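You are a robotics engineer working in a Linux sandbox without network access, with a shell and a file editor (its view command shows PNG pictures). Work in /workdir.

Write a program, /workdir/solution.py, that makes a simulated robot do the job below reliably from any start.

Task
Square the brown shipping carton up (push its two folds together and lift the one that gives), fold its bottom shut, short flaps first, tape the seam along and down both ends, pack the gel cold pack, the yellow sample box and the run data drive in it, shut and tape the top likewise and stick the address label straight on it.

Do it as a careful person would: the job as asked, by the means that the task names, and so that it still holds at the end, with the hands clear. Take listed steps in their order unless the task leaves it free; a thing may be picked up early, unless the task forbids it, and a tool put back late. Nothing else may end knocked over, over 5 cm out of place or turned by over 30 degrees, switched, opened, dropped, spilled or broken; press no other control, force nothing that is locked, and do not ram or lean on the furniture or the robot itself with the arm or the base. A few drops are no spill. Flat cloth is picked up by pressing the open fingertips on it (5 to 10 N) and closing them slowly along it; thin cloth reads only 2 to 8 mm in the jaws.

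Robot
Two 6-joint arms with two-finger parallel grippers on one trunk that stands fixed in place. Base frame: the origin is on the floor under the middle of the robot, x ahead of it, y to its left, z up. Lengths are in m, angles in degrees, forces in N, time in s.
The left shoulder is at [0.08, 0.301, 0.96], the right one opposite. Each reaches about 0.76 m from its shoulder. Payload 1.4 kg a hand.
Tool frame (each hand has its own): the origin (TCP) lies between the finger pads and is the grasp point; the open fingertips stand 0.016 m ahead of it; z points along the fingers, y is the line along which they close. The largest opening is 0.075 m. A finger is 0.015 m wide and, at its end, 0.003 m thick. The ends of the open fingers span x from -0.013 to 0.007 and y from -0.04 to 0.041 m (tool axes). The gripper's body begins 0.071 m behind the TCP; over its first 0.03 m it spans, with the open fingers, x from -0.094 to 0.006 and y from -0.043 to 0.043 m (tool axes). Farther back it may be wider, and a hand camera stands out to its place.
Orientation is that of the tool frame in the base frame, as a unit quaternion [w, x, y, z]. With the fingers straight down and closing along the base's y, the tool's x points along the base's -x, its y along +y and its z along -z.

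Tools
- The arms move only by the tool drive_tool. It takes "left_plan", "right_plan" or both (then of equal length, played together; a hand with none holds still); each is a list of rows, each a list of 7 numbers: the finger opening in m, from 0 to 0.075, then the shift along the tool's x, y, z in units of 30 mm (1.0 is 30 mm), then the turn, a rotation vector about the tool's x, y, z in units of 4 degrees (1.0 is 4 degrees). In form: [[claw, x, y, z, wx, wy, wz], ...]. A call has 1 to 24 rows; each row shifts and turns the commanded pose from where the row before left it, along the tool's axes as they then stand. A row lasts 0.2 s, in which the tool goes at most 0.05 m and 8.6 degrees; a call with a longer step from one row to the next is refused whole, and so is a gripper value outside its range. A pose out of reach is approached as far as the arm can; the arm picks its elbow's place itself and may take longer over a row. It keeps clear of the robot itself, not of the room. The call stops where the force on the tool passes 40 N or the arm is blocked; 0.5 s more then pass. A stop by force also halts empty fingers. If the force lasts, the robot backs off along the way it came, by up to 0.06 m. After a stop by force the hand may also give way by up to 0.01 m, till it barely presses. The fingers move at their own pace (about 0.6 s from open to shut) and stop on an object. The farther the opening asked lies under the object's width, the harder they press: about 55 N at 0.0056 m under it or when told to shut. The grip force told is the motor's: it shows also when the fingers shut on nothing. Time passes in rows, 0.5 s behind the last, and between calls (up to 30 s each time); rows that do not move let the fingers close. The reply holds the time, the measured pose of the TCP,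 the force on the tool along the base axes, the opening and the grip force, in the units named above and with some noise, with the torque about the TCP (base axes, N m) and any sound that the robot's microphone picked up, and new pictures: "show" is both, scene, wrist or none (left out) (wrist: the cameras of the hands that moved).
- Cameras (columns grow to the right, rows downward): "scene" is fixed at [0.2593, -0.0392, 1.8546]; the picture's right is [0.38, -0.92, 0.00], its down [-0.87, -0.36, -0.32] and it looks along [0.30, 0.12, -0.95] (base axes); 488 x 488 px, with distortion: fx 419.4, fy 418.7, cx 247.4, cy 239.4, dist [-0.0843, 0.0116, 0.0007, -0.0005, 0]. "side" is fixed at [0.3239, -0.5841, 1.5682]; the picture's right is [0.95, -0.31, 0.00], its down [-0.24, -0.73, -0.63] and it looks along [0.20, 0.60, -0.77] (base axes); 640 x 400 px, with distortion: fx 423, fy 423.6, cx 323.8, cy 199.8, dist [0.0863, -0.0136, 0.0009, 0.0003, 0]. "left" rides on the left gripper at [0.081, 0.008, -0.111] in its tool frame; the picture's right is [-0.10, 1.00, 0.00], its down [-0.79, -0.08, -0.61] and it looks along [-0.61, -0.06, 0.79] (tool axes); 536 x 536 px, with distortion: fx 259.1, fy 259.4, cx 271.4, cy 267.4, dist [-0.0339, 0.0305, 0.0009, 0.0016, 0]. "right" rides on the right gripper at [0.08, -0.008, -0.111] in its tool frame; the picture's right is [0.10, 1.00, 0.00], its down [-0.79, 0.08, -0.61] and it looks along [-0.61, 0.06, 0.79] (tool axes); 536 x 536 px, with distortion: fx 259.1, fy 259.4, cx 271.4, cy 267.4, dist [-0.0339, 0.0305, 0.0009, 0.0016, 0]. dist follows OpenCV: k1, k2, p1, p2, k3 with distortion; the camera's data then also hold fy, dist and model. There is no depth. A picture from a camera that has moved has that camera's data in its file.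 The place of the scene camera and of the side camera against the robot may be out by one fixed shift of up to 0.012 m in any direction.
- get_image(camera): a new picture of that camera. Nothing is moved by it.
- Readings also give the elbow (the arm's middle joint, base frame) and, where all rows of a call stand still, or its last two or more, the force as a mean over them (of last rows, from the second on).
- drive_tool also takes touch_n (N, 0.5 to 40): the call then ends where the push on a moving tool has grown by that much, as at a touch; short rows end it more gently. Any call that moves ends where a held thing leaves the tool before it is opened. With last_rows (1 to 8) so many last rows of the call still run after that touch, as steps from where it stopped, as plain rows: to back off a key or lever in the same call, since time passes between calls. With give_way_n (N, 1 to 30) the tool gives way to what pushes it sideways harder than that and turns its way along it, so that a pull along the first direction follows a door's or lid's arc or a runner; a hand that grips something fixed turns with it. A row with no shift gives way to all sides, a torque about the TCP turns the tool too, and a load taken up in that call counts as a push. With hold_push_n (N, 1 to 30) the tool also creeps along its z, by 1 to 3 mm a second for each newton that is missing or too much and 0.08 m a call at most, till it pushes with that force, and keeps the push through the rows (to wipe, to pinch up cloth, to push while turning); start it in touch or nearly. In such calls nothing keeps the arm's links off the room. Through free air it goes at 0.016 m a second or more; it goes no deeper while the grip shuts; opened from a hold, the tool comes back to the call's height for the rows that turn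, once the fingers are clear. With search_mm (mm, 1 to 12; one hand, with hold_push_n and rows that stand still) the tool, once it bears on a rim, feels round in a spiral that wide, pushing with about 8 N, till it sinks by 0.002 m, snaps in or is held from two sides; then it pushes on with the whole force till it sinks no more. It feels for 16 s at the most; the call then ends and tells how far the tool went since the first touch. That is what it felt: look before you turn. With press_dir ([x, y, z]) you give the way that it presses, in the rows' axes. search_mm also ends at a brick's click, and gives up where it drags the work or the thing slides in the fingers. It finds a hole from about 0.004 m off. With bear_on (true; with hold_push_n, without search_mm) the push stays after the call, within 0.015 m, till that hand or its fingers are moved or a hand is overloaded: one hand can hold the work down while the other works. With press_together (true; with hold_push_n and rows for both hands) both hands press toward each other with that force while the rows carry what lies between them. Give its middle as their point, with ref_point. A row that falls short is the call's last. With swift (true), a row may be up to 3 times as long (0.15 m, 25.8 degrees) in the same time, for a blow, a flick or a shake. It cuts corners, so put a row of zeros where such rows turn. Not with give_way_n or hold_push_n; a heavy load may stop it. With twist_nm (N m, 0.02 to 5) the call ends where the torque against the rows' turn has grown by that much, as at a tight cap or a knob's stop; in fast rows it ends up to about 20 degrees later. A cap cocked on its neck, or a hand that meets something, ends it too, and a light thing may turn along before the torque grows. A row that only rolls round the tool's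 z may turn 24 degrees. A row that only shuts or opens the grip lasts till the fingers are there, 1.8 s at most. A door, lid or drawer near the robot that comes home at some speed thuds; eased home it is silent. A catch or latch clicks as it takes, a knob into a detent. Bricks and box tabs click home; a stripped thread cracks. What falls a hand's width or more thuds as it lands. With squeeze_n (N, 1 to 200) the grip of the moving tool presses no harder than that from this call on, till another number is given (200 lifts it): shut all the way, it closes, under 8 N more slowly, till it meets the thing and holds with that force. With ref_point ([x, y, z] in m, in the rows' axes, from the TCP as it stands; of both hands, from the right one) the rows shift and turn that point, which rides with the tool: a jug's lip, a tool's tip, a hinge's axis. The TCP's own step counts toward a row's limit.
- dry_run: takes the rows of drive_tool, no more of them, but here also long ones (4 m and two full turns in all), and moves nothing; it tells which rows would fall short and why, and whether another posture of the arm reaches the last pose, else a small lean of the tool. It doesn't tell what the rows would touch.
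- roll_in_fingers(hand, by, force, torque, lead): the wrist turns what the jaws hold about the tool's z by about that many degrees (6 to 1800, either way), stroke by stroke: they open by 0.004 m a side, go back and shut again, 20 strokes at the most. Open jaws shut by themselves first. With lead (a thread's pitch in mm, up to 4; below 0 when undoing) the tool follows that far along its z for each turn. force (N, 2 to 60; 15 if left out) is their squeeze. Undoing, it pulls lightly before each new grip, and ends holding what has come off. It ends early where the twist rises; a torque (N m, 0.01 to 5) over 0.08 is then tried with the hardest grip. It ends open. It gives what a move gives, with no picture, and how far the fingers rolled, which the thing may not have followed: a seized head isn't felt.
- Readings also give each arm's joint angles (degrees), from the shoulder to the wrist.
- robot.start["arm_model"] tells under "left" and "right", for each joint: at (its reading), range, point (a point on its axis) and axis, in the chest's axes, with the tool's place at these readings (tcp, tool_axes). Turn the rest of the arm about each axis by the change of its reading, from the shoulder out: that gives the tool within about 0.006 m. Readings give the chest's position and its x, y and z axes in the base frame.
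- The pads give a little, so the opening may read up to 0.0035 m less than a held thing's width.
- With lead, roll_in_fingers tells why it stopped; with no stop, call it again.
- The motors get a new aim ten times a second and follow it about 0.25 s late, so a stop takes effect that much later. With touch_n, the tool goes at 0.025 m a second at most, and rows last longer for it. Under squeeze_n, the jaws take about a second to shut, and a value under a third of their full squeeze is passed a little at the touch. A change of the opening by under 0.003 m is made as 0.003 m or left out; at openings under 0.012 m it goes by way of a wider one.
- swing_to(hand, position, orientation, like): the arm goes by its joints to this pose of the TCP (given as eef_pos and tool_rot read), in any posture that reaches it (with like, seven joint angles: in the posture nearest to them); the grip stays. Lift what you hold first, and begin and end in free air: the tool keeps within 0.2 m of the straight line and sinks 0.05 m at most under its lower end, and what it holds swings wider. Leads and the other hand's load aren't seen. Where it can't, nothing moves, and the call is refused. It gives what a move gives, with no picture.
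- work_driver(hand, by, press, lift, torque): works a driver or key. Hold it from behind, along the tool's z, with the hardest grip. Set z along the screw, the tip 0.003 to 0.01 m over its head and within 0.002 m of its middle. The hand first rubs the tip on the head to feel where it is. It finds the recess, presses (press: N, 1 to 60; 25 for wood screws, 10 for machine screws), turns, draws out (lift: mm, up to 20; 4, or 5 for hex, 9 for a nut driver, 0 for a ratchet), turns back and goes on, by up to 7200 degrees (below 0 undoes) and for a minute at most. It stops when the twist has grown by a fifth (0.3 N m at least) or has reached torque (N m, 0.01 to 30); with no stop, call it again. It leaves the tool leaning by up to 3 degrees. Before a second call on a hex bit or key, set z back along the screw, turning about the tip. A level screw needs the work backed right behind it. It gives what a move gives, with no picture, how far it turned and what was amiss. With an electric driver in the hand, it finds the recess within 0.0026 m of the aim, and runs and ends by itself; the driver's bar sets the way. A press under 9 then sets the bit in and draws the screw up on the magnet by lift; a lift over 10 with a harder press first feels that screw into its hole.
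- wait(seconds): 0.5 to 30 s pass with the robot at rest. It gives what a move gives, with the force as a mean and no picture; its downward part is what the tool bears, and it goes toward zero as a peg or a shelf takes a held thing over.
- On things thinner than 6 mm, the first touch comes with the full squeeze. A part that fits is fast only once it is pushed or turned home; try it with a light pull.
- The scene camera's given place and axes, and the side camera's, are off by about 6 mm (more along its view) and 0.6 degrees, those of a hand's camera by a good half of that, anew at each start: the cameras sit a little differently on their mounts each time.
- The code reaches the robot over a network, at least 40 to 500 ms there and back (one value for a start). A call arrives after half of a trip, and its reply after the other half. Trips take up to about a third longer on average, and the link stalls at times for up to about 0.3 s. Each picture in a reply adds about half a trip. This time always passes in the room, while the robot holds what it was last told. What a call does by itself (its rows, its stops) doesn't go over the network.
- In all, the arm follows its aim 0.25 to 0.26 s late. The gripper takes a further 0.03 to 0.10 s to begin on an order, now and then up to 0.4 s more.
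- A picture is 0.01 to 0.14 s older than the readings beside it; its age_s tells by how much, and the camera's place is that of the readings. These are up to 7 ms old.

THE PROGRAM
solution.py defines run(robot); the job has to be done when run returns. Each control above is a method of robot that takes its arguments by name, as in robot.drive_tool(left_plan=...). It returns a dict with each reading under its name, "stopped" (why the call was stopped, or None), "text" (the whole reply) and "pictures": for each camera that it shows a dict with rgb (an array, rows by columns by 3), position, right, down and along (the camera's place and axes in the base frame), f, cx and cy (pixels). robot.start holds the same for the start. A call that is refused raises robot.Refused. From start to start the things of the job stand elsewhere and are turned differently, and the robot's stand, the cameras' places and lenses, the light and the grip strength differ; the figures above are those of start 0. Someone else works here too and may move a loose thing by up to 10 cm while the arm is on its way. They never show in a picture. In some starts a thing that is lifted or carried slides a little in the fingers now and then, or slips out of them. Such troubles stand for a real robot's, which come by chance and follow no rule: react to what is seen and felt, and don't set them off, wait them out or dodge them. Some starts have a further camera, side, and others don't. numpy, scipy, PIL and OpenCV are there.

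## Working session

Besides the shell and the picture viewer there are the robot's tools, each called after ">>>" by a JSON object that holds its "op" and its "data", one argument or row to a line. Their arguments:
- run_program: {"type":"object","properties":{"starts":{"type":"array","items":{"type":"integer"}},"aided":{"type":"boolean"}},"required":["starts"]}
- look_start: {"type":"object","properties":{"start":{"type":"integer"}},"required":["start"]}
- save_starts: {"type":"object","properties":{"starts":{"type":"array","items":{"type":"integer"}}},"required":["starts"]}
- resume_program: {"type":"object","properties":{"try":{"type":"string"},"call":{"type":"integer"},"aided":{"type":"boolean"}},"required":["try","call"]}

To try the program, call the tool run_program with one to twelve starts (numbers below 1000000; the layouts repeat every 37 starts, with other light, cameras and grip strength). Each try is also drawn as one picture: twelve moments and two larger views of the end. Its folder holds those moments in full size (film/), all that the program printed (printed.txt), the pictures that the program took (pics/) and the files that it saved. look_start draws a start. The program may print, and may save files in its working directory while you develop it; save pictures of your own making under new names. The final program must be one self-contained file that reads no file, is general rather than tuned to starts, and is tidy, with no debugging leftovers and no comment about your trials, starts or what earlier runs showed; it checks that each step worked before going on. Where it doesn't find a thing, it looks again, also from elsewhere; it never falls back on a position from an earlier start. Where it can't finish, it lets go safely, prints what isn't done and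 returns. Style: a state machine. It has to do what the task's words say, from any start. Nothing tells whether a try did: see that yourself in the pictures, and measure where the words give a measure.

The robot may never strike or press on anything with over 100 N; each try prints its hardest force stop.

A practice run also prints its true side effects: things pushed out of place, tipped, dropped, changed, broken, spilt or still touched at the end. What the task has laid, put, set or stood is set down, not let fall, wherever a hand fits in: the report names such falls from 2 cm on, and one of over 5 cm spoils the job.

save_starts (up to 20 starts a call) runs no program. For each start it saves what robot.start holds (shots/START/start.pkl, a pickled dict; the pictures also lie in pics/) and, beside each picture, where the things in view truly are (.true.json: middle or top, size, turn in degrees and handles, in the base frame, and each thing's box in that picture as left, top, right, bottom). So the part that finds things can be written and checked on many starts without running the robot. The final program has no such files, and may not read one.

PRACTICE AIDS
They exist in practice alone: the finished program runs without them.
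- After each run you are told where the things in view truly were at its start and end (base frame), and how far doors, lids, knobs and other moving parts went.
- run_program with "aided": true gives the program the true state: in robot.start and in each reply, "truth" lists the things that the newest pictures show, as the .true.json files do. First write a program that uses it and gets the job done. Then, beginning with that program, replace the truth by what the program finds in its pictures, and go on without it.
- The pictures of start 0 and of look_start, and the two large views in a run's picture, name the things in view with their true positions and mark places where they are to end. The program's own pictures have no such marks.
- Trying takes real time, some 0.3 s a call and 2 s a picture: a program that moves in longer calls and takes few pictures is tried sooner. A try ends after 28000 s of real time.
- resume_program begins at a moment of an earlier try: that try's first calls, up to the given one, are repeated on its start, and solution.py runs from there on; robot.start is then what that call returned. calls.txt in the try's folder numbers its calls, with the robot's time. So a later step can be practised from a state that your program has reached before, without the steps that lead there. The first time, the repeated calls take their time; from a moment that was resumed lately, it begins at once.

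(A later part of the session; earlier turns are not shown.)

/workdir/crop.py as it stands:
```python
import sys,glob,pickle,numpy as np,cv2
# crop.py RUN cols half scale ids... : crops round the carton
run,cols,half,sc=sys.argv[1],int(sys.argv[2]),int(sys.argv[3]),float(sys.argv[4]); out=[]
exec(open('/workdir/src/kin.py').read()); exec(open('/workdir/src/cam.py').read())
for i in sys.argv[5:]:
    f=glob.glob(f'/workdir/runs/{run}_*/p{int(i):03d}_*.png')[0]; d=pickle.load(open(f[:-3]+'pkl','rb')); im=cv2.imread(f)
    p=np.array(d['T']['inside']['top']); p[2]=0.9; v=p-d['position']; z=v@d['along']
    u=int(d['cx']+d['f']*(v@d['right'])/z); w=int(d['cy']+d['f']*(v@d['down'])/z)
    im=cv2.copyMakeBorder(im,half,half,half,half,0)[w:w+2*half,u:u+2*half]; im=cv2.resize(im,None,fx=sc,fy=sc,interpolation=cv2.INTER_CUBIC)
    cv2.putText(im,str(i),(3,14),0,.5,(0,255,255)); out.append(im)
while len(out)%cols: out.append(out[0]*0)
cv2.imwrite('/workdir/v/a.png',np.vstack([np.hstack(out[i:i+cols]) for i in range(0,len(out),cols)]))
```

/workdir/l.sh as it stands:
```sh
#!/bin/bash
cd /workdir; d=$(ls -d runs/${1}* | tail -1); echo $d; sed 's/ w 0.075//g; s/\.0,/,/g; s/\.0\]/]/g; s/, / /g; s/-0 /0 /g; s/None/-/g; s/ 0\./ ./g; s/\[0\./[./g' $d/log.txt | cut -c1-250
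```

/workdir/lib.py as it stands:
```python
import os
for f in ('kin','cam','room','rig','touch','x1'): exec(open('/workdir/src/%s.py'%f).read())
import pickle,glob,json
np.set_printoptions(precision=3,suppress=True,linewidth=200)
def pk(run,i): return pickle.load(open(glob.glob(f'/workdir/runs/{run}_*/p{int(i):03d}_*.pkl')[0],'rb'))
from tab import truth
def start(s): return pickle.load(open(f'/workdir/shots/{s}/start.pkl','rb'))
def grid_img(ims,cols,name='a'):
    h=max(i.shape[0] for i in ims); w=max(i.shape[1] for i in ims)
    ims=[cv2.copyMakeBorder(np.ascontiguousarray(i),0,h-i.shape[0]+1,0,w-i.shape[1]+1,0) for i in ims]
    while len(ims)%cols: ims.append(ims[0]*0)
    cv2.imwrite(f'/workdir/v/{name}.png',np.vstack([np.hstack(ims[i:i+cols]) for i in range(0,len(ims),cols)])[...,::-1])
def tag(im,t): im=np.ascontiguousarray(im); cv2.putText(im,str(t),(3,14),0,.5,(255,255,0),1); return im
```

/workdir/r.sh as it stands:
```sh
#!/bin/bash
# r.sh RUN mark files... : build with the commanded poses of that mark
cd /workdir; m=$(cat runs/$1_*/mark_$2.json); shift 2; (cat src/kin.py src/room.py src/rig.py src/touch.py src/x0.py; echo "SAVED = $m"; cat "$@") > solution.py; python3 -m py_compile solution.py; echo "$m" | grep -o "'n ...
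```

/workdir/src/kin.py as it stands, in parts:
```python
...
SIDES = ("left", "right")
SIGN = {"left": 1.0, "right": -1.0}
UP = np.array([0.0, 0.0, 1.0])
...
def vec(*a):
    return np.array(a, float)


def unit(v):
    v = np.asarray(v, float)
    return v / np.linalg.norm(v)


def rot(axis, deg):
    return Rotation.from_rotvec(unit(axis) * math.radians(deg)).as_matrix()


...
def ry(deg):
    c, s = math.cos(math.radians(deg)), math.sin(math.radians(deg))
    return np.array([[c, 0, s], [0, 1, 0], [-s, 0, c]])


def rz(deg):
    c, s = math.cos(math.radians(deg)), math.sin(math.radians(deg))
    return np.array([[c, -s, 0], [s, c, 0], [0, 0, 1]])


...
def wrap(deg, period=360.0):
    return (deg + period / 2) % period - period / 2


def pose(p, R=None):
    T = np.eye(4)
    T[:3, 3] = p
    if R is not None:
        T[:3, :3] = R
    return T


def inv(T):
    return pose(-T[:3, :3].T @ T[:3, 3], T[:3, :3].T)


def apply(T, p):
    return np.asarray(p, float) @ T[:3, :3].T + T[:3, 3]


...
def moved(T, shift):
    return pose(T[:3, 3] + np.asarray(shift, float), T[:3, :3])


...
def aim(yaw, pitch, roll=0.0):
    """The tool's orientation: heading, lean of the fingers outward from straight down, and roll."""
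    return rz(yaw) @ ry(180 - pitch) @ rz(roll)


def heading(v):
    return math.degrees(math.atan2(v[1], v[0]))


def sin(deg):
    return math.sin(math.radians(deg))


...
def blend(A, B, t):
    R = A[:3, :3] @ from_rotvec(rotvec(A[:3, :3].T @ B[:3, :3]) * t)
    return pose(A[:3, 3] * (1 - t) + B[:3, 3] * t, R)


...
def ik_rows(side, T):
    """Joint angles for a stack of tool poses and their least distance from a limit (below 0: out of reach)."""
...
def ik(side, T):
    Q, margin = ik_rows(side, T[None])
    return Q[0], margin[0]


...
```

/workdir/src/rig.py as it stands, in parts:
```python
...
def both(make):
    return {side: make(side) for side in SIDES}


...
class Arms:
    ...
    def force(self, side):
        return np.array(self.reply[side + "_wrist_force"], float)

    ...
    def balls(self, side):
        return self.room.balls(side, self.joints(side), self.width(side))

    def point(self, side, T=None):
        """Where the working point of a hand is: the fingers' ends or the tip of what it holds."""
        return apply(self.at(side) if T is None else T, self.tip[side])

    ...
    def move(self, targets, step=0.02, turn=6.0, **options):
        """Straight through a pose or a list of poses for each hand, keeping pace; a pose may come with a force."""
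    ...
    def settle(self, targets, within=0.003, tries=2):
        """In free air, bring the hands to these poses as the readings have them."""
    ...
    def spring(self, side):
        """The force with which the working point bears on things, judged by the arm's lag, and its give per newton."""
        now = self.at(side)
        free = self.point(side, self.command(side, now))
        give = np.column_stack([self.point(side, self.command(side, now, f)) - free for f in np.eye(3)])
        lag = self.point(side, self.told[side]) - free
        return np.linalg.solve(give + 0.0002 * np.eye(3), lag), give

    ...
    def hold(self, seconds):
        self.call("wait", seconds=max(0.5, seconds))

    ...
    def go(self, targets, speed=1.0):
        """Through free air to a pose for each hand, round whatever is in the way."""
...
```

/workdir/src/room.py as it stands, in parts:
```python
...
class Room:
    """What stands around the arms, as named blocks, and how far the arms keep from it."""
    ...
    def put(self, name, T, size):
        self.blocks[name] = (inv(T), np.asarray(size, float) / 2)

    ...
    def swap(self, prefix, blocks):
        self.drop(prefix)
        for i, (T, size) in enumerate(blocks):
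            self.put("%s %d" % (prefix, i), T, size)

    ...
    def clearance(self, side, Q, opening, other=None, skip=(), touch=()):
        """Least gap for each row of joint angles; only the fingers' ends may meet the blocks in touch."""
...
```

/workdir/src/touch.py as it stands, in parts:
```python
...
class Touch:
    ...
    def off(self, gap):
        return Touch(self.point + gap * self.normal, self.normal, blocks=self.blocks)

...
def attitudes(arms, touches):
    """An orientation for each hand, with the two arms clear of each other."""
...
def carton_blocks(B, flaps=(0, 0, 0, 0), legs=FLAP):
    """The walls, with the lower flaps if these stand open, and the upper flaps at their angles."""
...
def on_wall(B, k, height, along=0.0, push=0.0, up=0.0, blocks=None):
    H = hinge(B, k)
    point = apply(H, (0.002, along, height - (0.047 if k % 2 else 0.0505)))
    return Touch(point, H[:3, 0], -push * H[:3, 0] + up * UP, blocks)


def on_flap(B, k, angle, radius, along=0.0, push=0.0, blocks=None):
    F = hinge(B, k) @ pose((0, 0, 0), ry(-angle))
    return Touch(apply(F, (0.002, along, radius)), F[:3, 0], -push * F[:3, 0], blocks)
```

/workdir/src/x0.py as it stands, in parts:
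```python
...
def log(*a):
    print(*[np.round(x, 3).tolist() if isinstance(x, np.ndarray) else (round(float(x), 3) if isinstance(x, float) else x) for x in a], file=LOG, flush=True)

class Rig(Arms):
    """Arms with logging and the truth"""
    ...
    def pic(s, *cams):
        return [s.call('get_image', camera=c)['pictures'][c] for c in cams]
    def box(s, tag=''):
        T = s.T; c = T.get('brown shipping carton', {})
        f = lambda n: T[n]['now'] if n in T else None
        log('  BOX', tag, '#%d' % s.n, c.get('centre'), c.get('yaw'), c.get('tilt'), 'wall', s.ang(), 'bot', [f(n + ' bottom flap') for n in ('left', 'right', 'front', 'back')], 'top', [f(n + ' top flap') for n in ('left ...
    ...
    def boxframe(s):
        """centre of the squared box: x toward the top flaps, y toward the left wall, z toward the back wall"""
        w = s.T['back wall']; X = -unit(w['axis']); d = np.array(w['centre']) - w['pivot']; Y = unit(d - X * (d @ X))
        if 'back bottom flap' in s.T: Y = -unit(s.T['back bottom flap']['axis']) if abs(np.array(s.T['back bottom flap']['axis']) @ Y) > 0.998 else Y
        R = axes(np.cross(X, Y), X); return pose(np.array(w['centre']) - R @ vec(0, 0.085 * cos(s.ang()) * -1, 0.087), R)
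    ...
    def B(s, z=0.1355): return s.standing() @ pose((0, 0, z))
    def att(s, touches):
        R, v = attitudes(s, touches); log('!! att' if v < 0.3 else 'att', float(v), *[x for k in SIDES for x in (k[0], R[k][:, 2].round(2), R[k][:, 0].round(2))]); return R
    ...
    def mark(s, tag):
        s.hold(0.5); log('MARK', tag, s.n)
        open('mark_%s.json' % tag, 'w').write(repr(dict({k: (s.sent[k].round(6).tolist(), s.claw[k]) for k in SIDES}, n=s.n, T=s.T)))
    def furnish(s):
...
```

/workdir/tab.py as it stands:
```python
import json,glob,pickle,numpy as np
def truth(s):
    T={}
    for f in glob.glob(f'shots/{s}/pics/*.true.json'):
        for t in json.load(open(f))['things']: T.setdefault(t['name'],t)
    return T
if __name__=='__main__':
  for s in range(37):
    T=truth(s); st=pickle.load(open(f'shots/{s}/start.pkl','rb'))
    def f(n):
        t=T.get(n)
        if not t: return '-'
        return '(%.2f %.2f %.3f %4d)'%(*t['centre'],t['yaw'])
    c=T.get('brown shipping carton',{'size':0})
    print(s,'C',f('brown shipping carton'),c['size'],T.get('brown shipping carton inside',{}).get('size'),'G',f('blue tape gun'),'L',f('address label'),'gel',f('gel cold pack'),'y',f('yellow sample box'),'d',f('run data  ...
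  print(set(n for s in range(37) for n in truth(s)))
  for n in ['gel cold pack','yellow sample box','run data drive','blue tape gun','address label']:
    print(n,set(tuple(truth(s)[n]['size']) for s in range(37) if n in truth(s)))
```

```bash
cd /workdir && ./l.sh && python3 crop.py 042 6 110 1 1 2 3 4 5 6 7 8 9 10 11 12
```

```text
runs/042_start3
!! att .233 l [.7 -0.3 -0.64] [-0.71 -0.39 -0.59] r [.24 .91 -0.34] [-0.69 -0.09 -0.72]
pre #375 [0 0 1] [.563 .15 .876] [0 .141 -0.045] [0 0 0] [.012 -0.142 -0.03] [0 0 -1]
held #377 [0 0 1] [.558 .154 .877] [0 .127 -0.041] [0 -4 0] [.008 -0.124 -0.036] [0 4 0]
0 #379 [-0.65 -0.72 -0.25] [.45 .064 .942] [-0.002 .128 .011] [0 -3 2] [.011 -0.123 .025] [0 4 0]
1 #381 [-0.65 -0.72 -0.25] [.45 .064 .942] [-0.001 .128 .011] [0 -3 2] [.011 -0.123 .025] [0 4 0]
2 #383 [-0.65 -0.72 -0.25] [.45 .064 .942] [-0.001 .128 .011] [0 -3 2] [.011 -0.123 .025] [0 4 0]
3 #385 [-0.65 -0.72 -0.25] [.45 .064 .942] [-0.001 .128 .011] [0 -3 2] [.011 -0.123 .025] [0 4 0]
4 #387 [-0.65 -0.72 -0.25] [.45 .064 .942] [-0.001 .128 .011] [0 -3 2] [.011 -0.123 .025] [0 4 0]
5 #389 [-0.65 -0.72 -0.25] [.45 .064 .942] [-0.001 .128 .011] [0 -3 2] [.011 -0.123 .025] [0 4 0]
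6 #391 [-0.65 -0.72 -0.25] [.45 .064 .942] [-0.001 .128 .011] [0 -3 2] [.011 -0.123 .025] [0 4 0]
7 #393 [-0.65 -0.72 -0.25] [.45 .064 .942] [-0.001 .128 .011] [0 -3 2] [.011 -0.123 .025] [0 4 0]
down #396 [-0.72 -0.7 0] [.454 .025 .915] [-0.04 .108 -0.047] [0 -4 0] [-0.033 -0.143 -0.039] [0 4 -0]
free #398 [-0.72 -0.7 0] [.454 .025 .915] [-0.043 .144 -0.054] [0 -2 -1] [-0.031 -0.177 -0.036] [0 0 -1]
  BOX  #399 [.45 .03 .742] -46.0 0 wall 87.8 bot [97.8 90.3 90.3 90.2] top [0 0 1 1.1]
MARK flipped 400
```

View /workdir/v/a.png

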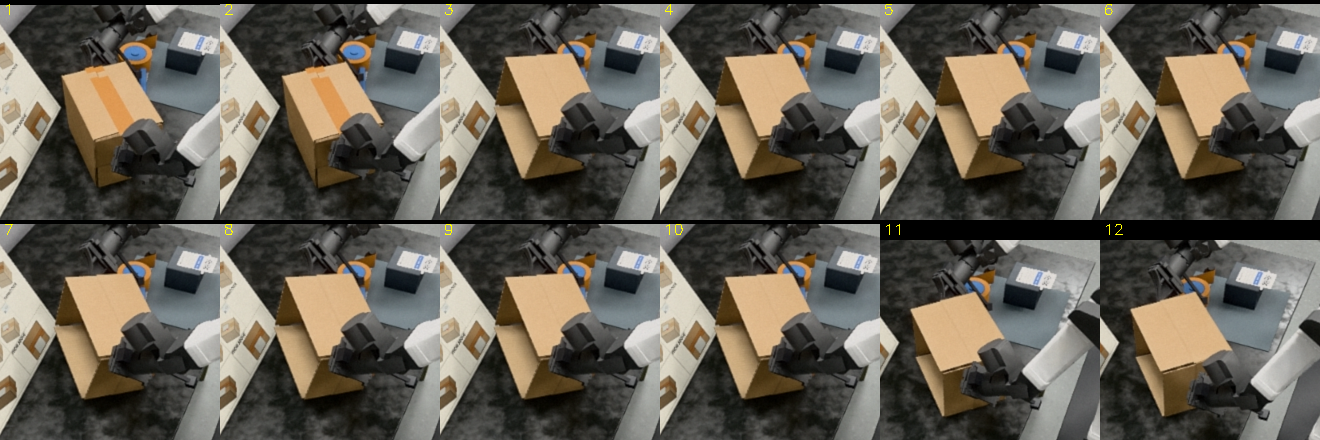

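```bash
cd /workdir && cat > /tmp/s3.py <<'EOF'
exec(open('/workdir/lib.py').read())
import time,sys
class A: pass
a=A(); a.room=room=Room(); room.put('table', pose((0.7, 0, 0.69)), (1.0, 2, 0.1)); a.told=both(lambda k:pose((0,0,0),aim(0,20)))
ENDS=dict(left=1,right=3)
def flip(B,legs):
    P=lambda B,k: on_wall(B,ENDS[k],-0.035,0,0,0,[(B@pose((0,0,-0.035)),(0.26,0.248,0.26))])
    return attitudes(a,both(lambda k:[P(B,k).off(0.025),P(B,k),P(moved(B,0.05*UP),k)]))[1]
def fold(B,K,rest,angs,r,legs):
    def bl(x):
        fl=[rest]*4
        for k in SIDES: fl[K[k]]=x
        return carton_blocks(B,fl,legs)
    P=lambda k,x: on_flap(B,K[k],x,r,0,0,bl(x))
    return attitudes(a,both(lambda k:[P(k,angs[0]).off(0.025)]+[P(k,x) for x in angs]))[1]
ops=dict(flip=flip,short1=lambda B,l:fold(B,ENDS,0,(0,45,90),0.055,l),short2=lambda B,l:fold(B,ENDS,0,(55,90,130),0.05,l),long=lambda B,l:fold(B,dict(left=0,right=2),92,(0,45,90),0.064,l))
for name,zc,legs in [('flip',0.8755,0.085),('short1',0.8755,0.085),('short2',0.8755,0.085),('long',0.8755,0.085),('short1',0.7935,0),('short2',0.7935,0),('long',0.7935,0)][int(sys.argv[1])::2]:
  t=time.time(); print(name,zc)
  for yaw in (-30,0,20,35,50,65):
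    print('%3d'%yaw,'|'.join(' '.join('%4.1f'%max(-1,ops[name](pose((x,y,zc),rz(yaw)),legs)) for y in (-0.08,0,0.08)) for x in (0.37,0.44,0.51)),flush=True)
  print('s each',(time.time()-t)/54)
EOF
python3 /tmp/s3.py 0 > /tmp/o0 & python3 /tmp/s3.py 1 > /tmp/o1; wait; cat /tmp/o0 /tmp/o1
```

```text
flip 0.8755
-30  1.1  1.1  1.1| 1.2  1.2  1.2| 1.2  1.2  1.1
  0  1.1  1.1  1.1| 1.1  1.1  1.1| 1.1  1.1  1.1
 20  1.0  1.0  1.0| 1.0  1.0  1.0| 1.0  1.0  1.0
 35  1.1  1.1  1.1| 1.2  1.2  1.2| 1.2  1.2  1.2
 50  1.2  1.0  1.0| 1.1  1.0  1.0| 0.5  0.5  0.7
 65  0.7  0.5  0.7| 0.3  0.3  0.3|-0.1 -0.1 -0.1
s each 0.058806163293344
short2 0.8755
-30  1.0  1.0  1.1| 0.6  0.8  0.6| 0.1  0.3  0.4
  0  1.0  1.0  1.0| 1.0  1.0  1.0| 0.8  1.0  0.8
 20  1.0  1.0  0.8| 0.9  1.0  0.8| 0.7  0.5  0.3
 35  1.0  1.0  1.0| 0.6  0.8  0.5| 0.7  0.3  0.1
 50  0.8  0.8  0.6| 0.8  0.6  0.5| 0.5  0.5 -0.3
 65  0.9  0.6  0.4| 0.6  0.4  0.4| 0.4  0.2 -0.3
s each 0.15598317870387324
short1 0.7935
-30  1.0  1.0  1.1| 1.1  1.1  1.1| 0.6  0.6  0.8
  0  1.0  1.0  1.0| 1.0  1.0  1.0| 1.0  1.0  1.0
 20  1.0  1.0  1.0| 1.0  1.0  1.0| 0.9  1.0  1.0
 35  1.0  1.0  1.0| 1.0  1.0  1.0| 0.6  0.4  0.4
 50  1.0  0.7  0.7| 0.7  0.7  0.2| 0.1  0.2  0.2
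 65  0.8  0.6  0.4| 0.4  0.4  0.2|-0.1 -0.5 -0.7
s each 0.17483484745025635
long 0.7935
-30 -0.7 -1.0  0.6|-1.0 -1.0 -1.0|-1.0 -1.0 -1.0
  0  0.9  1.0  1.0| 0.3  0.6  0.9|-1.0 -1.0 -0.7
 20  1.0  0.9  1.1| 0.8  1.0  1.0| 0.3  0.7  0.8
 35  1.0  1.0  1.3| 1.2  1.1  1.1| 0.7  0.9  1.0
 50  1.0  1.2  1.4| 1.4  1.4  1.2| 1.2  1.3  1.2
 65  1.5  1.1  1.4| 1.4  1.4  1.4| 1.6  1.6  1.6
s each 0.16425767209794787
short1 0.8755
-30  1.1  1.1  0.9| 1.0  1.0  0.6| 0.6  0.5  0.3
  0  1.0  1.0  1.0| 1.0  1.0  1.0| 1.0  1.0  1.0
 20  1.0  1.0  1.0| 0.8  1.0  1.0| 0.8  0.8  0.9
 35  0.9  1.0  1.2| 0.5  0.7  0.7| 0.4  0.4  0.4
 50  0.7  0.7  0.7| 0.4  0.3  0.0| 0.2  0.2 -0.5
 65  0.4  0.4  0.4| 0.2  0.2 -0.1|-0.7 -0.7 -0.7
s each 0.1984772284825643
long 0.8755
-30 -1.0 -1.0 -1.0|-1.0 -1.0 -1.0|-1.0 -1.0 -1.0
  0  0.7  0.9  0.9|-1.0  0.3  0.3|-1.0 -1.0 -1.0
 20  0.9  1.0  0.9| 0.7  0.9  0.9| 0.3  0.3  0.3
 35  1.0  1.3  1.1| 0.9  0.9  1.0| 0.5  0.6  0.7
 50  1.4  1.4  1.0| 1.0  1.0  1.3| 1.1  1.1  1.0
 65  1.4  1.4  1.0| 1.4  1.1  1.6| 1.2  1.2  1.0
s each 0.17591133824101202
short2 0.7935
-30  0.8  0.8  0.8| 1.0  0.8  0.8| 0.3  0.5  0.7
  0  1.0  1.0  1.0| 1.0  1.0  1.0| 1.0  1.0  1.0
 20  0.8  0.8  0.8| 1.0  0.8  0.8| 1.1  1.1  0.6
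 35  0.7  0.7  0.6| 1.0  0.7  1.0| 0.6  0.7  0.2
 50  0.9  0.9  0.6| 0.8  0.8  0.6| 0.5  0.5  0.2
 65  0.7  0.7  0.5| 0.9  0.6  0.4| 0.4  0.1 -0.1
s each 0.18127687330599185
```

```bash
cd /workdir && cat > src/touch.py <<'EOF'


TIP_CORNERS = np.array([(x, y, 0.016) for x in (-0.009, 0.006) for y in (-0.003, 0.003)])
ATTITUDES = np.array([aim(yaw, pitch) @ rz(roll) for pitch in range(0, 101, 10)
                      for yaw in np.arange(-180, 180, 12 / max(sin(pitch), 1 / 30)) for roll in range(0, 360, 20)])


def poses(points, R):
    T = np.tile(np.eye(4), (len(R), 1, 1))
    T[:, :3, :3], T[:, :3, 3] = R, points
    return T


def touching(R, point, normal):
    """Tool poses, one for each orientation, that have the foremost corner of the shut fingers on a surface."""
    corners = TIP_CORNERS @ R.transpose(0, 2, 1)
    depth = -corners @ normal
    weight = np.exp((depth - depth.max(1, keepdims=True)) / 0.001)
    return poses(point - (corners * weight[..., None]).sum(1) / weight.sum(1, keepdims=True), R)


class Touch:
    """A place for the fingertips on a surface, with the carton's blocks then and how the hand has turned by then."""

    def __init__(self, point, normal, blocks=None, turn=np.eye(3)):
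        self.point, self.normal, self.blocks, self.turn = point, unit(normal), blocks, turn

    def off(self, gap):
        return Touch(self.point + gap * self.normal, self.normal, self.blocks, self.turn)

    def poses(self, R):
        return touching(self.turn @ R, self.point, self.normal)

    def pose(self, R):
        return self.poses(R[None])[0]

    def pressed(self, R, push, lift=0.0):
        return self.pose(R), lift * UP - push * self.normal


def rate(room, side, stacks, opening, blocks=None, others=None, touch=("carton",)):
    """For each candidate, how well the arm takes all of its poses: 1 with ample reach and room, below 0 not at all."""
    kept = room.blocks
    solved = [ik_rows(side, T) for T in stacks]
    value = np.min([margin for _, margin in solved], 0) / 15
    for i, (Q, _) in enumerate(solved):
        alive = value > min(0.0, value.max() - 0.3)
        if blocks and blocks[i]:
            room.swap("carton", blocks[i])
        gap = room.clearance(side, Q[alive], opening, others[i] if others else None, touch=touch)
        value[alive] = np.minimum(value[alive], gap / 0.02)
        value[~alive] -= 1
    room.blocks = kept
    return value


def attitude(room, side, touches, now, others=None):
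    """The orientation in which the shut fingers best follow these touches, and its rating."""
    square = np.min([-ATTITUDES[:, :, 2] @ (t.normal @ t.turn) for t in touches], 0)
    R, square = ATTITUDES[square > -0.1], square[square > -0.1]
    value = rate(room, side, [t.poses(R) for t in touches], 0.0, [t.blocks for t in touches], others)
    near = np.einsum("nij,ij->n", R, now) / 3
    best = np.argmax(np.minimum(value, 1) + 0.6 * np.minimum(square, 0.7) + 0.15 * near)
    return R[best], value[best]


def attitudes(arms, touches):
    """An orientation for each hand, with the two arms clear of each other."""
    best = None
    for order in (SIDES, SIDES[::-1]):
        found, worst, others = {}, math.inf, None
        for side in order:
            found[side], value = attitude(arms.room, side, touches[side], arms.told[side][:3, :3], others)
            worst = min(worst, value)
            others = [arms.room.balls(side, ik(side, t.pose(found[side]))[0], 0.0) for t in touches[side]]
        if best is None or worst > best[1]:
            best = found, worst
        if worst > 0.7:
            break
    return best


HALF = vec(0.089, 0.124, 0.0505)
FLAP = 0.085
ENDS = {"left": 1, "right": 3}


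def hinge(B, k):
    """Frame of an upper flap's crease (x outward, z up): k counts the walls round, the even ones being long."""
    return B @ pose((0, 0, 0), rz(90 * k)) @ pose((0.122, 0, 0.047) if k % 2 else (0.087, 0, 0.0505))


def carton_blocks(B, flaps=(0, 0, 0, 0), legs=FLAP):
    """The walls, with the lower flaps if these stand open, and the upper flaps at their angles."""
    blocks = []
    for k, angle in enumerate(flaps):
        H, width, height = hinge(B, k), 0.174 if k % 2 else 0.244, 0.101 + legs
        blocks.append((H @ pose((0, 0, -height / 2)), (0.004, width, height)))
        blocks.append((H @ pose((0, 0, 0), ry(-angle)) @ pose((0, 0, FLAP / 2)), (0.004, width - 0.006, FLAP)))
    return blocks


def on_wall(B, k, height, along=0.0, blocks=None, turn=0.0):
    H = hinge(B, k)
    return Touch(apply(H, (0.002, along, height - (0.047 if k % 2 else 0.0505))), H[:3, 0], blocks, rz(turn))


def on_flap(B, k, angle, radius, along=0.0, blocks=None, turn=0.0):
    F = hinge(B, k) @ pose((0, 0, 0), ry(-angle))
    return Touch(apply(F, (0.002, along, radius)), F[:3, 0], blocks, rot(F[:3, 1], -turn))
EOF
cat > src/e22.py <<'EOF'

def carry(g, B, E, x, z, lift, flip):
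    """two fingertips on the short walls"""
    turn = wrap(heading(E[:3, 0]) - heading(B[:3, 0]))
    def P(k, t, h, share):
        F = moved(blend(B, E, t), h * UP)
        return on_wall(F, ENDS[k], z, -SIGN[k] * x, [(F @ pose((x, 0, z)), (0.26, 0.248, 0.26))] if flip else carton_blocks(F, [90] * 4), share * t * turn)
    found = [(attitudes(g, both(lambda k: [P(k, 0, 0, s).off(0.025), P(k, 0, 0, s), P(k, 0.5, lift, s), P(k, 1, 0, s), P(k, 1, 0, s).off(0.025)])), s) for s in (0, 0.5, 1)]
    (R, v), s = max(found, key=lambda f: f[0][1]); log('carry', float(v), s, *[a for k in SIDES for a in (P(k, 0, 0, s).normal @ R[k],)])
    g.room.swap('carton', carton_blocks(B, [90] * 4)); g.claw = both(lambda k: 0.0)
    def show(tag):
        g.pic('side'); F = g.boxframe() @ pose((0, 0, 0), ry(-90))
        log(tag, '#%d' % g.n, 'ang', math.degrees(math.atan2(F[2, 0], F[2, 2])), F[:3, 3], *[a for k in SIDES for a in (apply(inv(F), g.point(k)), (B[:3, :3].T @ g.spring(k)[0]).round())])
    g.go(both(lambda k: P(k, 0, 0, s).off(0.025).pose(R[k]))); g.settle(both(lambda k: P(k, 0, 0, s).off(0.012).pose(R[k]))); show('pre')
    g.move(both(lambda k: [P(k, 0, 0, s).pose(R[k]), P(k, 0, 0, s).pressed(R[k], 4.5)]), step=0.008); show('held')
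    g.move(both(lambda k: [P(k, t, lift, s).pressed(R[k], 4.5, 0.55) for t in np.linspace(0, 1, 5)]), step=0.008, turn=3)
    for i in range(6 if flip else 1): show(i); g.hold(0.5)
    g.move(both(lambda k: P(k, 1, -0.006, s).pressed(R[k], 4.5)), step=0.008); show('down')
    g.move(both(lambda k: [P(k, 1, 0, s).pose(R[k]), P(k, 1, 0, s).off(0.025).pose(R[k])]), step=0.008); show('free'); g.pic('scene'); g.box()
def run(robot):
    g = Rig(robot); g.furnish(); B = g.B()
    carry(g, B, pose((0.47, 0.1, B[2, 3]), rz(15)), 0, 0.025, 0.015, False)
    B = g.B(); carry(g, B, moved(B, -0.012 * UP), 0.007, -0.033, 0.055, True); g.mark('flipped')
EOF
./r.sh 040 parked src/x1.py src/e22.py && python3 mock.py 3 v | grep -v "ang"
```

```text
'n': 368
sim time 33
carry 1.42 0 [0.448, 0.229, -0.864] [-0.83, -0.237, -0.506]
  BOX  #385 [0.436, 0.032, 0.876] -45.0 90 wall 87.8 bot [100.1, 91.0, 90.4, 90.3] top [0.0, -0.0, 1.3, 1.1]
carry 0.931 0 [0.448, 0.229, -0.864] [-0.138, -0.727, -0.673]
  BOX  #410 [0.436, 0.032, 0.876] -45.0 90 wall 87.8 bot [100.1, 91.0, 90.4, 90.3] top [0.0, -0.0, 1.3, 1.1]
MARK flipped 411
```

>>> {"op": "resume_program", "data": {
  "try": "040_start3",
  "call": 368,
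  "aided": true
}}

```text
start 3: the program ran to its end; ended at 664 s after 42 calls; force stops 0; side effects: none; picture: runs/043_start3/film.png
truly, at the start (base frame, m): brown shipping carton middle [0.489, 0.168, 0.742], turned -91.0 degrees; gel cold pack middle [0.426, 0.609, 0.757], turned -134.0 degrees; brown shipping carton inside top [0.444, 0.168, 0.828], turned -91.0 degrees; yellow sample box middle [0.485, 0.538, 0.765], turned -137.0 degrees; run data drive middle [0.544, 0.467, 0.754], turned -141.0 degrees; address label middle [0.391, -0.358, 0.821], turned -88.0 degrees; brown shipping carton back bottom flap middle [0.392, -0.001, 0.752], turned to 0.0 degrees (shut 90.0, open 0.0); brown shipping carton right bottom flap middle [0.396, -0.036, 0.745], turned to -0.0 degrees (shut 90.0, open 0.0); brown shipping carton front bottom flap middle [0.395, 0.169, 0.742], turned to 0.0 degrees (shut 90.0, open 0.0); brown shipping carton back wall middle [0.486, -0.002, 0.752], turned to 178.0 degrees (shut 90.0, open 0.0); brown shipping carton left bottom flap middle [0.399, 0.204, 0.749], turned to 0.0 degrees (shut 90.0, open 0.0); blue tape gun middle [0.43, -0.203, 0.774], turned 12.0 degrees; brown shipping carton left wall middle [0.489, 0.203, 0.749], turned to 2.0 degrees (shut 90.0, open 0.0); brown shipping carton back top flap middle [0.58, -0.004, 0.752], turned to 0.0 degrees (shut 90.0, open 0.0); outgoing goods board middle [0.485, 0.538, 0.742], turned -140.0 degrees; brown shipping carton front top flap middle [0.583, 0.166, 0.742], turned to 0.0 degrees (shut 90.0, open 0.0)
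truly, at the end (base frame, m): gel cold pack middle [0.426, 0.609, 0.757], turned -134.0 degrees; yellow sample box middle [0.485, 0.538, 0.765], turned -137.0 degrees; run data drive middle [0.544, 0.467, 0.754], turned -141.0 degrees; address label middle [0.391, -0.358, 0.821], turned -88.0 degrees; brown shipping carton left wall middle [0.396, 0.151, 0.829], turned to 87.8 degrees (shut 90.0, open 0.0); brown shipping carton right wall middle [0.506, -0.067, 0.829], turned to 87.8 degrees (shut 90.0, open 0.0); brown shipping carton right top flap middle [0.586, -0.026, 0.828], turned to -0.0 degrees (shut 90.0, open 0.0); brown shipping carton left top flap middle [0.477, 0.191, 0.829], turned to 0.0 degrees (shut 90.0, open 0.0); brown shipping carton back wall middle [0.452, 0.039, 0.915], turned to 92.2 degrees (shut 90.0, open 0.0); brown shipping carton back top flap middle [0.536, 0.081, 0.914], turned to 1.4 degrees (shut 90.0, open 0.0); blue tape gun middle [0.546, -0.23, 0.774], turned -69.0 degrees; brown shipping carton front bottom flap middle [0.404, 0.022, 0.785], turned to 90.3 degrees (shut 90.0, open 0.0); brown shipping carton front top flap middle [0.533, 0.087, 0.742], turned to 0.4 degrees (shut 90.0, open 0.0); brown shipping carton back bottom flap middle [0.407, 0.016, 0.872], turned to 90.2 degrees (shut 90.0, open 0.0); packing tool board middle [0.443, -0.281, 0.742], turned -88.0 degrees; label feeder middle [0.417, -0.357, 0.782], turned -88.0 degrees
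truly, parts that move: brown shipping carton back bottom flap turns from 90 (shut) to 0 (open) degrees: 0 at the start, 0 to 90.3 on the way, 90.2 at the end; brown shipping carton right bottom flap turns from 90 (shut) to 0 (open) degrees: -0 at the start, -0 to 91 on the way, 90 at the end; brown shipping carton front bottom flap turns from 90 (shut) to 0 (open) degrees: 0 at the start, 0 to 90.4 on the way, 90.3 at the end; brown shipping carton back wall turns from 90 (shut) to 0 (open) degrees: 178 at the start, 92.2 to 178 on the way, 92.2 at the end; brown shipping carton left bottom flap turns from 90 (shut) to 0 (open) degrees: 0 at the start, 0 to 100.1 on the way, 98.2 at the end; brown shipping carton left wall turns from 90 (shut) to 0 (open) degrees: 2 at the start, 2 to 87.8 on the way, 87.8 at the end; brown shipping carton back top flap turns from 90 (shut) to 0 (open) degrees: 0 at the start, 0 to 1.5 on the way, 1.4 at the end; brown shipping carton front top flap turns from 90 (shut) to 0 (open) degrees: 0 at the start, 0 to 1.4 on the way, 0.4 at the end
```

```bash
cd /workdir && ./l.sh && python3 crop.py 043 6 110 1 2 3 5 8 9 10 11 12 13 14 15 16
```

```text
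runs/043_start3
carry 1.42 0 [.448 .229 -0.864] [-0.83 -0.237 -0.506]
pre #375 ang -0.0 [.499 .091 .876] [0 .142 .017] [0 0 0] [.006 -0.139 .03] [-1 0 -1]
held #377 ang -0.0 [.496 .095 .877] [-0.001 .125 .018] [0 -4 -0] [.002 -0.131 .023] [0 4 0]
0 #379 ang -0.0 [.475 .084 .876] [.019 .128 .043] [0 0 -0] [-0.02 -0.097 .052] [0 1 -1]
down #382 ang -0.0 [.477 .085 .876] [.015 .129 .02] [0 -1 -1] [-0.02 -0.097 .051] [0 1 -6]
free #384 ang .283 [.487 .063 .893] [.036 .188 -0.029] [0 -1 -1] [-0.021 -0.1 .05] [-2 0 -5]
  BOX  #385 [.41 .024 .893] -62.0 90 wall 87.8 bot [99.9 90.9 90.4 90.2] top [0 0 .4 1.1]
carry 1.042 0 [.32 .49 -0.811] [-0.623 -0.365 -0.692]
pre #389 ang -0.0 [.483 .071 .876] [.005 .128 -0.043] [0 -1 -0] [.014 -0.155 -0.033] [-1 0 -0]
held #391 ang -0.0 [.487 .062 .876] [.006 .123 -0.04] [0 -3 1] [.008 -0.128 -0.033] [0 4 -0]
  >>#392 ['heard: thud']
0 #393 ang 90.0 [.453 .042 .836] [.052 .122 -0.042] [0 -3 1] [.053 -0.129 -0.056] [-1 3 -1]
1 #395 ang 90.0 [.453 .042 .836] [.052 .122 -0.042] [0 -3 1] [.054 -0.129 -0.056] [-1 3 -1]
2 #397 ang 90.0 [.453 .042 .836] [.052 .122 -0.042] [0 -3 1] [.054 -0.129 -0.056] [-1 3 -1]
3 #399 ang 90.0 [.453 .042 .836] [.052 .122 -0.042] [0 -3 1] [.054 -0.129 -0.056] [-1 3 -1]
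4 #401 ang 90.0 [.453 .042 .836] [.052 .122 -0.042] [0 -3 1] [.054 -0.129 -0.056] [-1 3 -1]
5 #403 ang 90.0 [.453 .042 .836] [.052 .122 -0.042] [0 -3 1] [.054 -0.129 -0.056] [-1 3 -1]
down #406 ang 90.0 [.452 .043 .828] [-0.011 .124 -0.042] [0 -4 -0] [.009 -0.129 -0.057] [-1 4 -1]
free #408 ang 90.0 [.45 .043 .828] [-0.008 .15 -0.043] [0 -1 -1] [.01 -0.158 -0.059] [0 0 -1]
  BOX  #409 [.449 .045 .742] -63.0 0 wall 87.8 bot [98.2 90 90.3 90.2] top [0 0 .4 1.4]
MARK flipped 410
```

View /workdir/v/a.png

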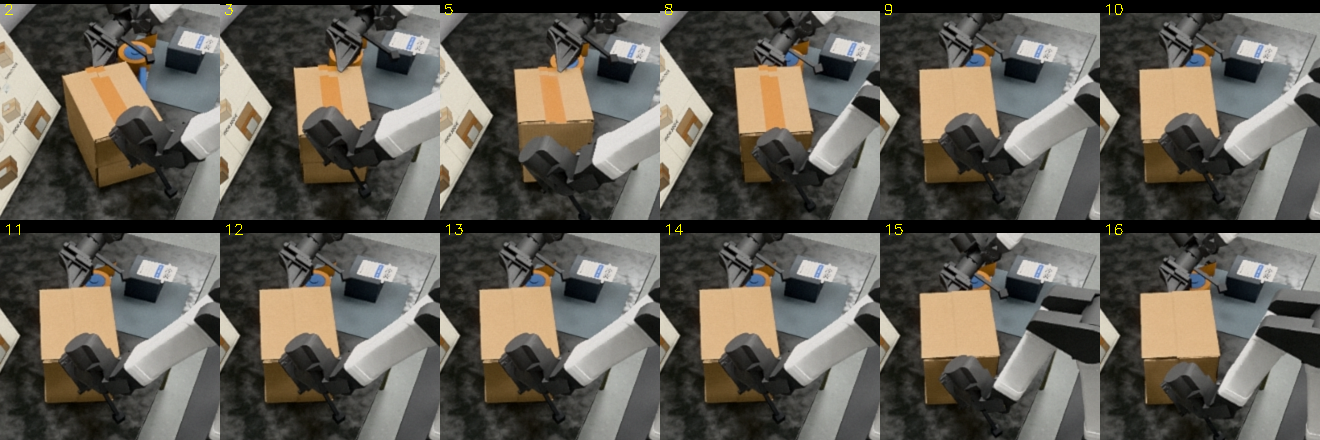

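```bash
cd /workdir && cat > src/e23.py <<'EOF'

def run(robot):
    g = Rig(robot); g.furnish(); g.pic('side', 'scene')
    frame = lambda: g.boxframe() @ pose((0, 0, 0), ry(-90))
    F0 = frame(); B = pose(F0[:3, 3], rz(heading(F0[:3, 1]) - 90))
    P = lambda k, x, z, h: on_wall(moved(B, h * UP), ENDS[k], z, -SIGN[k] * x, [(B, (0.3, 0.248, 0.3))])
    R = g.att(both(lambda k: [P(k, 0, 0, 0).off(0.025), P(k, 0, 0, 0), P(k, 0.03, 0, 0.06)])); log(*[P(k, 0, 0, 0).normal @ R[k] for k in SIDES])
    def show(tag):
        g.pic('scene'); F = frame()
        log(tag, '#%d' % g.n, 'ang', math.degrees(math.atan2(F[2, 0], F[2, 2])), F[:3, 3], *[a for k in SIDES for a in (apply(inv(F), g.point(k)), (B[:3, :3].T @ g.spring(k)[0]).round(1), (B[:3, :3].T @ g.force(k)).round())])
    g.room.swap('carton', [(B, (0.3, 0.248, 0.3))]); g.go(both(lambda k: P(k, 0.013, 0.03, 0).off(0.025).pose(R[k]))); g.settle(both(lambda k: P(k, 0.013, 0.03, 0).off(0.012).pose(R[k]))); show('pre')
    for f in (4, 6, 8, 11):
        g.move(both(lambda k: [P(k, 0.013, 0.03, 0).off(0.008).pose(R[k]), P(k, 0.013, 0.03, 0).pose(R[k]), P(k, 0.013, 0.03, 0).pressed(R[k], f)]), step=0.008); show(f)
        g.move(both(lambda k: P(k, 0.013, 0.03, 0.025).pressed(R[k], f, 0.7)), step=0.005); show('up')
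        g.move(both(lambda k: P(k, 0.013, 0.03, 0).pressed(R[k], f)), step=0.005)
    g.move(both(lambda k: [P(k, 0.013, 0.03, 0).pose(R[k]), P(k, 0.013, 0.03, 0).off(0.012).pose(R[k]), P(k, 0.033, 0, 0).off(0.012).pose(R[k]), P(k, 0.033, 0, 0).pose(R[k]), P(k, 0.033, 0, 0).pressed(R[k], 10)]), step=0.008); show('end')
    for h in (0.02, 0.04, 0.06, 0.06, 0.06, 0.06, 0.03, 0):
        g.move(both(lambda k: P(k, 0.033, 0, h).pressed(R[k], 10, 0.7)), step=0.005); show(h)
    g.move(both(lambda k: [P(k, 0.033, 0, -0.003).pose(R[k]), P(k, 0.033, 0, 0).off(0.025).pose(R[k])]), step=0.008); show('free'); g.box(); g.mark('flipped')
EOF
./r.sh 043 flipped src/x1.py src/e23.py && python3 mock.py 3
```

```text
'n': 410
sim time 51
ok
```

>>> {"op": "resume_program", "data": {
  "try": "043_start3",
  "call": 410,
  "aided": true
}}

```text
start 3: the program ran to its end; ended at 735 s after 50 calls; force stops 0; side effects: none; picture: runs/044_start3/film.png
truly, at the start (base frame, m): brown shipping carton middle [0.489, 0.168, 0.742], turned -91.0 degrees; gel cold pack middle [0.426, 0.609, 0.757], turned -134.0 degrees; brown shipping carton inside top [0.444, 0.168, 0.828], turned -91.0 degrees; yellow sample box middle [0.485, 0.538, 0.765], turned -137.0 degrees; run data drive middle [0.544, 0.467, 0.754], turned -141.0 degrees; address label middle [0.391, -0.358, 0.821], turned -88.0 degrees; brown shipping carton back bottom flap middle [0.392, -0.001, 0.752], turned to 0.0 degrees (shut 90.0, open 0.0); brown shipping carton right bottom flap middle [0.396, -0.036, 0.745], turned to -0.0 degrees (shut 90.0, open 0.0); brown shipping carton front bottom flap middle [0.395, 0.169, 0.742], turned to 0.0 degrees (shut 90.0, open 0.0); brown shipping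 carton back wall middle [0.486, -0.002, 0.752], turned to 178.0 degrees (shut 90.0, open 0.0); brown shipping carton left bottom flap middle [0.399, 0.204, 0.749], turned to 0.0 degrees (shut 90.0, open 0.0); blue tape gun middle [0.43, -0.203, 0.774], turned 12.0 degrees; brown shipping carton left wall middle [0.489, 0.203, 0.749], turned to 2.0 degrees (shut 90.0, open 0.0); brown shipping carton back top flap middle [0.58, -0.004, 0.752], turned to 0.0 degrees (shut 90.0, open 0.0); outgoing goods board middle [0.485, 0.538, 0.742], turned -140.0 degrees; brown shipping carton front top flap middle [0.583, 0.166, 0.742], turned to 0.0 degrees (shut 90.0, open 0.0)
truly, at the end (base frame, m): gel cold pack middle [0.426, 0.609, 0.757], turned -134.0 degrees; yellow sample box middle [0.485, 0.538, 0.765], turned -137.0 degrees; run data drive middle [0.544, 0.467, 0.754], turned -141.0 degrees; address label middle [0.391, -0.358, 0.821], turned -88.0 degrees; brown shipping carton left wall middle [0.395, 0.155, 0.829], turned to 87.8 degrees (shut 90.0, open 0.0); brown shipping carton right wall middle [0.5, -0.065, 0.829], turned to 87.8 degrees (shut 90.0, open 0.0); brown shipping carton right top flap middle [0.581, -0.026, 0.828], turned to -0.0 degrees (shut 90.0, open 0.0); brown shipping carton left top flap middle [0.476, 0.194, 0.829], turned to 0.0 degrees (shut 90.0, open 0.0); brown shipping carton right bottom flap middle [0.439, -0.046, 0.83], turned to 89.9 degrees (shut 90.0, open 0.0); blue tape gun middle [0.546, -0.23, 0.774], turned -69.0 degrees; brown shipping carton back wall middle [0.449, 0.042, 0.915], turned to 92.2 degrees (shut 90.0, open 0.0); brown shipping carton front bottom flap middle [0.401, 0.026, 0.785], turned to 90.2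 degrees (shut 90.0, open 0.0); brown shipping carton back bottom flap middle [0.403, 0.02, 0.872], turned to 90.1 degrees (shut 90.0, open 0.0); brown shipping carton back top flap middle [0.534, 0.082, 0.914], turned to 1.4 degrees (shut 90.0, open 0.0); brown shipping carton front top flap middle [0.531, 0.088, 0.742], turned to 0.4 degrees (shut 90.0, open 0.0); packing tool board middle [0.443, -0.281, 0.742], turned -88.0 degrees
truly, parts that move: brown shipping carton back bottom flap turns from 90 (shut) to 0 (open) degrees: 0 at the start, 0 to 90.3 on the way, 90.1 at the end; brown shipping carton right bottom flap turns from 90 (shut) to 0 (open) degrees: -0 at the start, -0 to 91 on the way, 89.9 at the end; brown shipping carton front bottom flap turns from 90 (shut) to 0 (open) degrees: 0 at the start, 0 to 90.4 on the way, 90.2 at the end; brown shipping carton back wall turns from 90 (shut) to 0 (open) degrees: 178 at the start, 92.2 to 178 on the way, 92.2 at the end; brown shipping carton left bottom flap turns from 90 (shut) to 0 (open) degrees: 0 at the start, 0 to 100.1 on the way, 98.2 at the end; brown shipping carton left wall turns from 90 (shut) to 0 (open) degrees: 2 at the start, 2 to 87.8 on the way, 87.8 at the end; brown shipping carton back top flap turns from 90 (shut) to 0 (open) degrees: 0 at the start, 0 to 1.5 on the way, 1.4 at the end; brown shipping carton front top flap turns from 90 (shut) to 0 (open) degrees: 0 at the start, 0 to 1.4 on the way, 0.4 at the end
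```

```bash
cd /workdir && ./l.sh
```

```text
runs/044_start3
att 1.143 l [.49 -0.71 -0.5] [-0.55 .19 -0.81] r [.24 .91 -0.34] [-0.97 .19 -0.16]
[.418 .298 -0.858] [-0.607 -0.367 -0.705]
pre #419 ang 90.0 [.45 .043 .828] [.021 .141 -0.011] [.2 -0.7 -0.8] [-1 1 2] [.031 -0.14 -0.018] [-0.1 0 -0] [1 -1 -2]
4 #421 ang 90.0 [.448 .045 .828] [.023 .125 -0.011] [-0.1 -2.7 .5] [-1 4 -1] [.03 -0.129 -0.018] [.4 3.6 -0.3] [-1 -4 0]
up #423 ang 90.0 [.446 .045 .828] [.05 .123 -0.012] [-0.4 -2.5 1] [-1 5 -1] [.059 -0.13 -0.026] [-0.6 3.5 -0] [0 -5 -2]
6 #426 ang 90.0 [.446 .045 .828] [.024 .124 -0.009] [-0.2 -4.4 .6] [-2 9 2] [.03 -0.128 -0.023] [0 5.1 0] [3 -8 -0]
up #428 ang 90.0 [.446 .045 .828] [.05 .123 -0.011] [-0.6 -3.5 1.8] [1 5 -2] [.058 -0.129 -0.026] [-1.1 4.9 .4] [0 -6 -2]
8 #431 ang 90.0 [.443 .046 .829] [.022 .122 -0.01] [-0.5 -5.5 1.2] [-1 8 0] [.029 -0.128 -0.024] [0 6.7 .3] [-1 -8 0]
up #433 ang 90.0 [.444 .044 .831] [.049 .121 -0.012] [-1.1 -3.8 3] [0 8 -2] [.055 -0.129 -0.027] [-0.7 6.6 0] [-1 -8 -2]
11 #436 ang 90.0 [.445 .044 .832] [.025 .123 -0.011] [-1.2 -6.4 2.5] [0 11 -2] [.022 -0.126 -0.023] [-0.6 8.9 .3] [1 -12 -1]
up #438 ang 90.0 [.446 .043 .833] [.053 .122 -0.013] [-1.4 -6.3 2.7] [0 9 -1] [.053 -0.127 -0.027] [-2.4 8.5 -0] [1 -11 -0]
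end #441 ang 90.0 [.444 .044 .833] [-0.005 .125 -0.031] [-0.9 -6.4 2] [0 10 -2] [-0.007 -0.125 -0.044] [-0.4 8.3 -0.2] [-3 -9 0]
0.02 #443 ang 90.0 [.445 .045 .834] [.014 .123 -0.03] [-1.2 -6 2.9] [-1 10 -3] [.01 -0.126 -0.044] [-1 8 .9] [0 -9 -1]
0.04 #445 ang 90.0 [.445 .044 .833] [.036 .123 -0.031] [-1.1 -6.1 2.6] [0 8 -1] [.033 -0.126 -0.046] [-1.4 7.9 .6] [1 -10 -1]
0.06 #447 ang 90.0 [.445 .044 .833] [.056 .122 -0.032] [-1.3 -6.2 2.4] [1 9 -1] [.054 -0.128 -0.047] [-1.8 7.9 .5] [1 -8 -2]
0.06 #449 ang 90.0 [.445 .044 .833] [.056 .122 -0.032] [-1.3 -6.2 2.4] [0 9 -2] [.054 -0.128 -0.047] [-1.8 7.9 .5] [-1 -9 -2]
0.06 #451 ang 90.0 [.445 .044 .833] [.056 .122 -0.032] [-1.3 -6.2 2.4] [0 10 -2] [.054 -0.128 -0.047] [-1.8 7.9 .5] [-1 -9 -1]
0.06 #453 ang 90.0 [.445 .044 .833] [.056 .122 -0.032] [-1.3 -6.2 2.4] [-1 9 -1] [.054 -0.128 -0.047] [-1.8 7.9 .5] [-1 -9 -1]
0.03 #455 ang 90.0 [.445 .043 .837] [.027 .122 -0.033] [-1.1 -6.2 2.1] [0 9 1] [.022 -0.127 -0.048] [-1.4 8.1 -0.5] [-1 -11 2]
0 #457 ang 90.0 [.446 .045 .837] [-0.004 .123 -0.032] [-0.9 -6.9 1.6] [2 8 2] [-0.006 -0.126 -0.046] [-1.5 8 -0.5] [0 -9 2]
free #459 ang 90.0 [.447 .046 .828] [-0.011 .15 -0.028] [.2 -0.2 -0.1] [1 -1 -1] [.007 -0.157 -0.046] [-0.8 -0.1 -0.7] [-4 2 1]
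  BOX  #459 [.446 .048 .742] -64.0 0 wall 87.8 bot [98.2 90 90.2 90.1] top [0 0 .4 1.4]
MARK flipped 460
```

```bash
cd /workdir && python3 crop.py 044 3 95 2.4 12 15 19; python3 - <<'EOF'
exec(open('/workdir/lib.py').read())
for i in (3,9,12,13,15,19,20,21):
    d=pk('044',i); T=d['T']; print(i,[(n[:7],T[n]['centre']) for n in ('left wall','right wall','back wall','back top flap','front top flap')],T['back wall']['axis'],T['back wall']['pivot'],T['back bottom flap']['axis'])
EOF
```

```text
3 [('left wa', [0.396, 0.151, 0.829]), ('right w', [0.506, -0.067, 0.829]), ('back wa', [0.452, 0.039, 0.915]), ('back to', [0.536, 0.081, 0.914]), ('front t', [0.533, 0.087, 0.742])] [-0.89, -0.45, 0.0] [0.506, -0.068, 0.913] [0.45, -0.89, 0.0]
9 [('left wa', [0.394, 0.155, 0.829]), ('right w', [0.495, -0.067, 0.834]), ('back wa', [0.445, 0.043, 0.918]), ('back to', [0.531, 0.081, 0.917]), ('front t', [0.53, 0.084, 0.745])] [-0.91, -0.41, 0.0] [0.495, -0.067, 0.919] [0.41, -0.91, 0.02]
12 [('left wa', [0.395, 0.155, 0.829]), ('right w', [0.494, -0.067, 0.837]), ('back wa', [0.444, 0.044, 0.92]), ('back to', [0.53, 0.082, 0.919]), ('front t', [0.53, 0.083, 0.746])] [-0.91, -0.41, 0.0] [0.493, -0.065, 0.922] [0.41, -0.91, 0.04]
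13 [('left wa', [0.395, 0.155, 0.829]), ('right w', [0.495, -0.067, 0.839]), ('back wa', [0.445, 0.045, 0.921]), ('back to', [0.53, 0.083, 0.919]), ('front t', [0.531, 0.083, 0.747])] [-0.91, -0.41, 0.0] [0.494, -0.065, 0.924] [0.41, -0.91, 0.04]
15 [('left wa', [0.395, 0.155, 0.829]), ('right w', [0.496, -0.067, 0.838]), ('back wa', [0.445, 0.044, 0.92]), ('back to', [0.531, 0.083, 0.919]), ('front t', [0.531, 0.083, 0.747])] [-0.91, -0.41, 0.0] [0.495, -0.065, 0.922] [0.41, -0.91, 0.04]
19 [('left wa', [0.396, 0.154, 0.829]), ('right w', [0.496, -0.068, 0.846]), ('back wa', [0.444, 0.046, 0.924]), ('back to', [0.53, 0.084, 0.923]), ('front t', [0.532, 0.079, 0.751])] [-0.91, -0.41, 0.0] [0.494, -0.064, 0.931] [0.41, -0.91, 0.07]
20 [('left wa', [0.395, 0.154, 0.829]), ('right w', [0.498, -0.066, 0.846]), ('back wa', [0.445, 0.047, 0.924]), ('back to', [0.53, 0.086, 0.923]), ('front t', [0.533, 0.081, 0.751])] [-0.91, -0.42, 0.0] [0.496, -0.062, 0.931] [0.42, -0.9, 0.07]
21 [('left wa', [0.395, 0.155, 0.829]), ('right w', [0.5, -0.065, 0.829]), ('back wa', [0.449, 0.042, 0.915]), ('back to', [0.534, 0.082, 0.914]), ('front t', [0.531, 0.088, 0.742])] [-0.9, -0.43, 0.0] [0.501, -0.066, 0.913] [0.43, -0.9, 0.0]
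```

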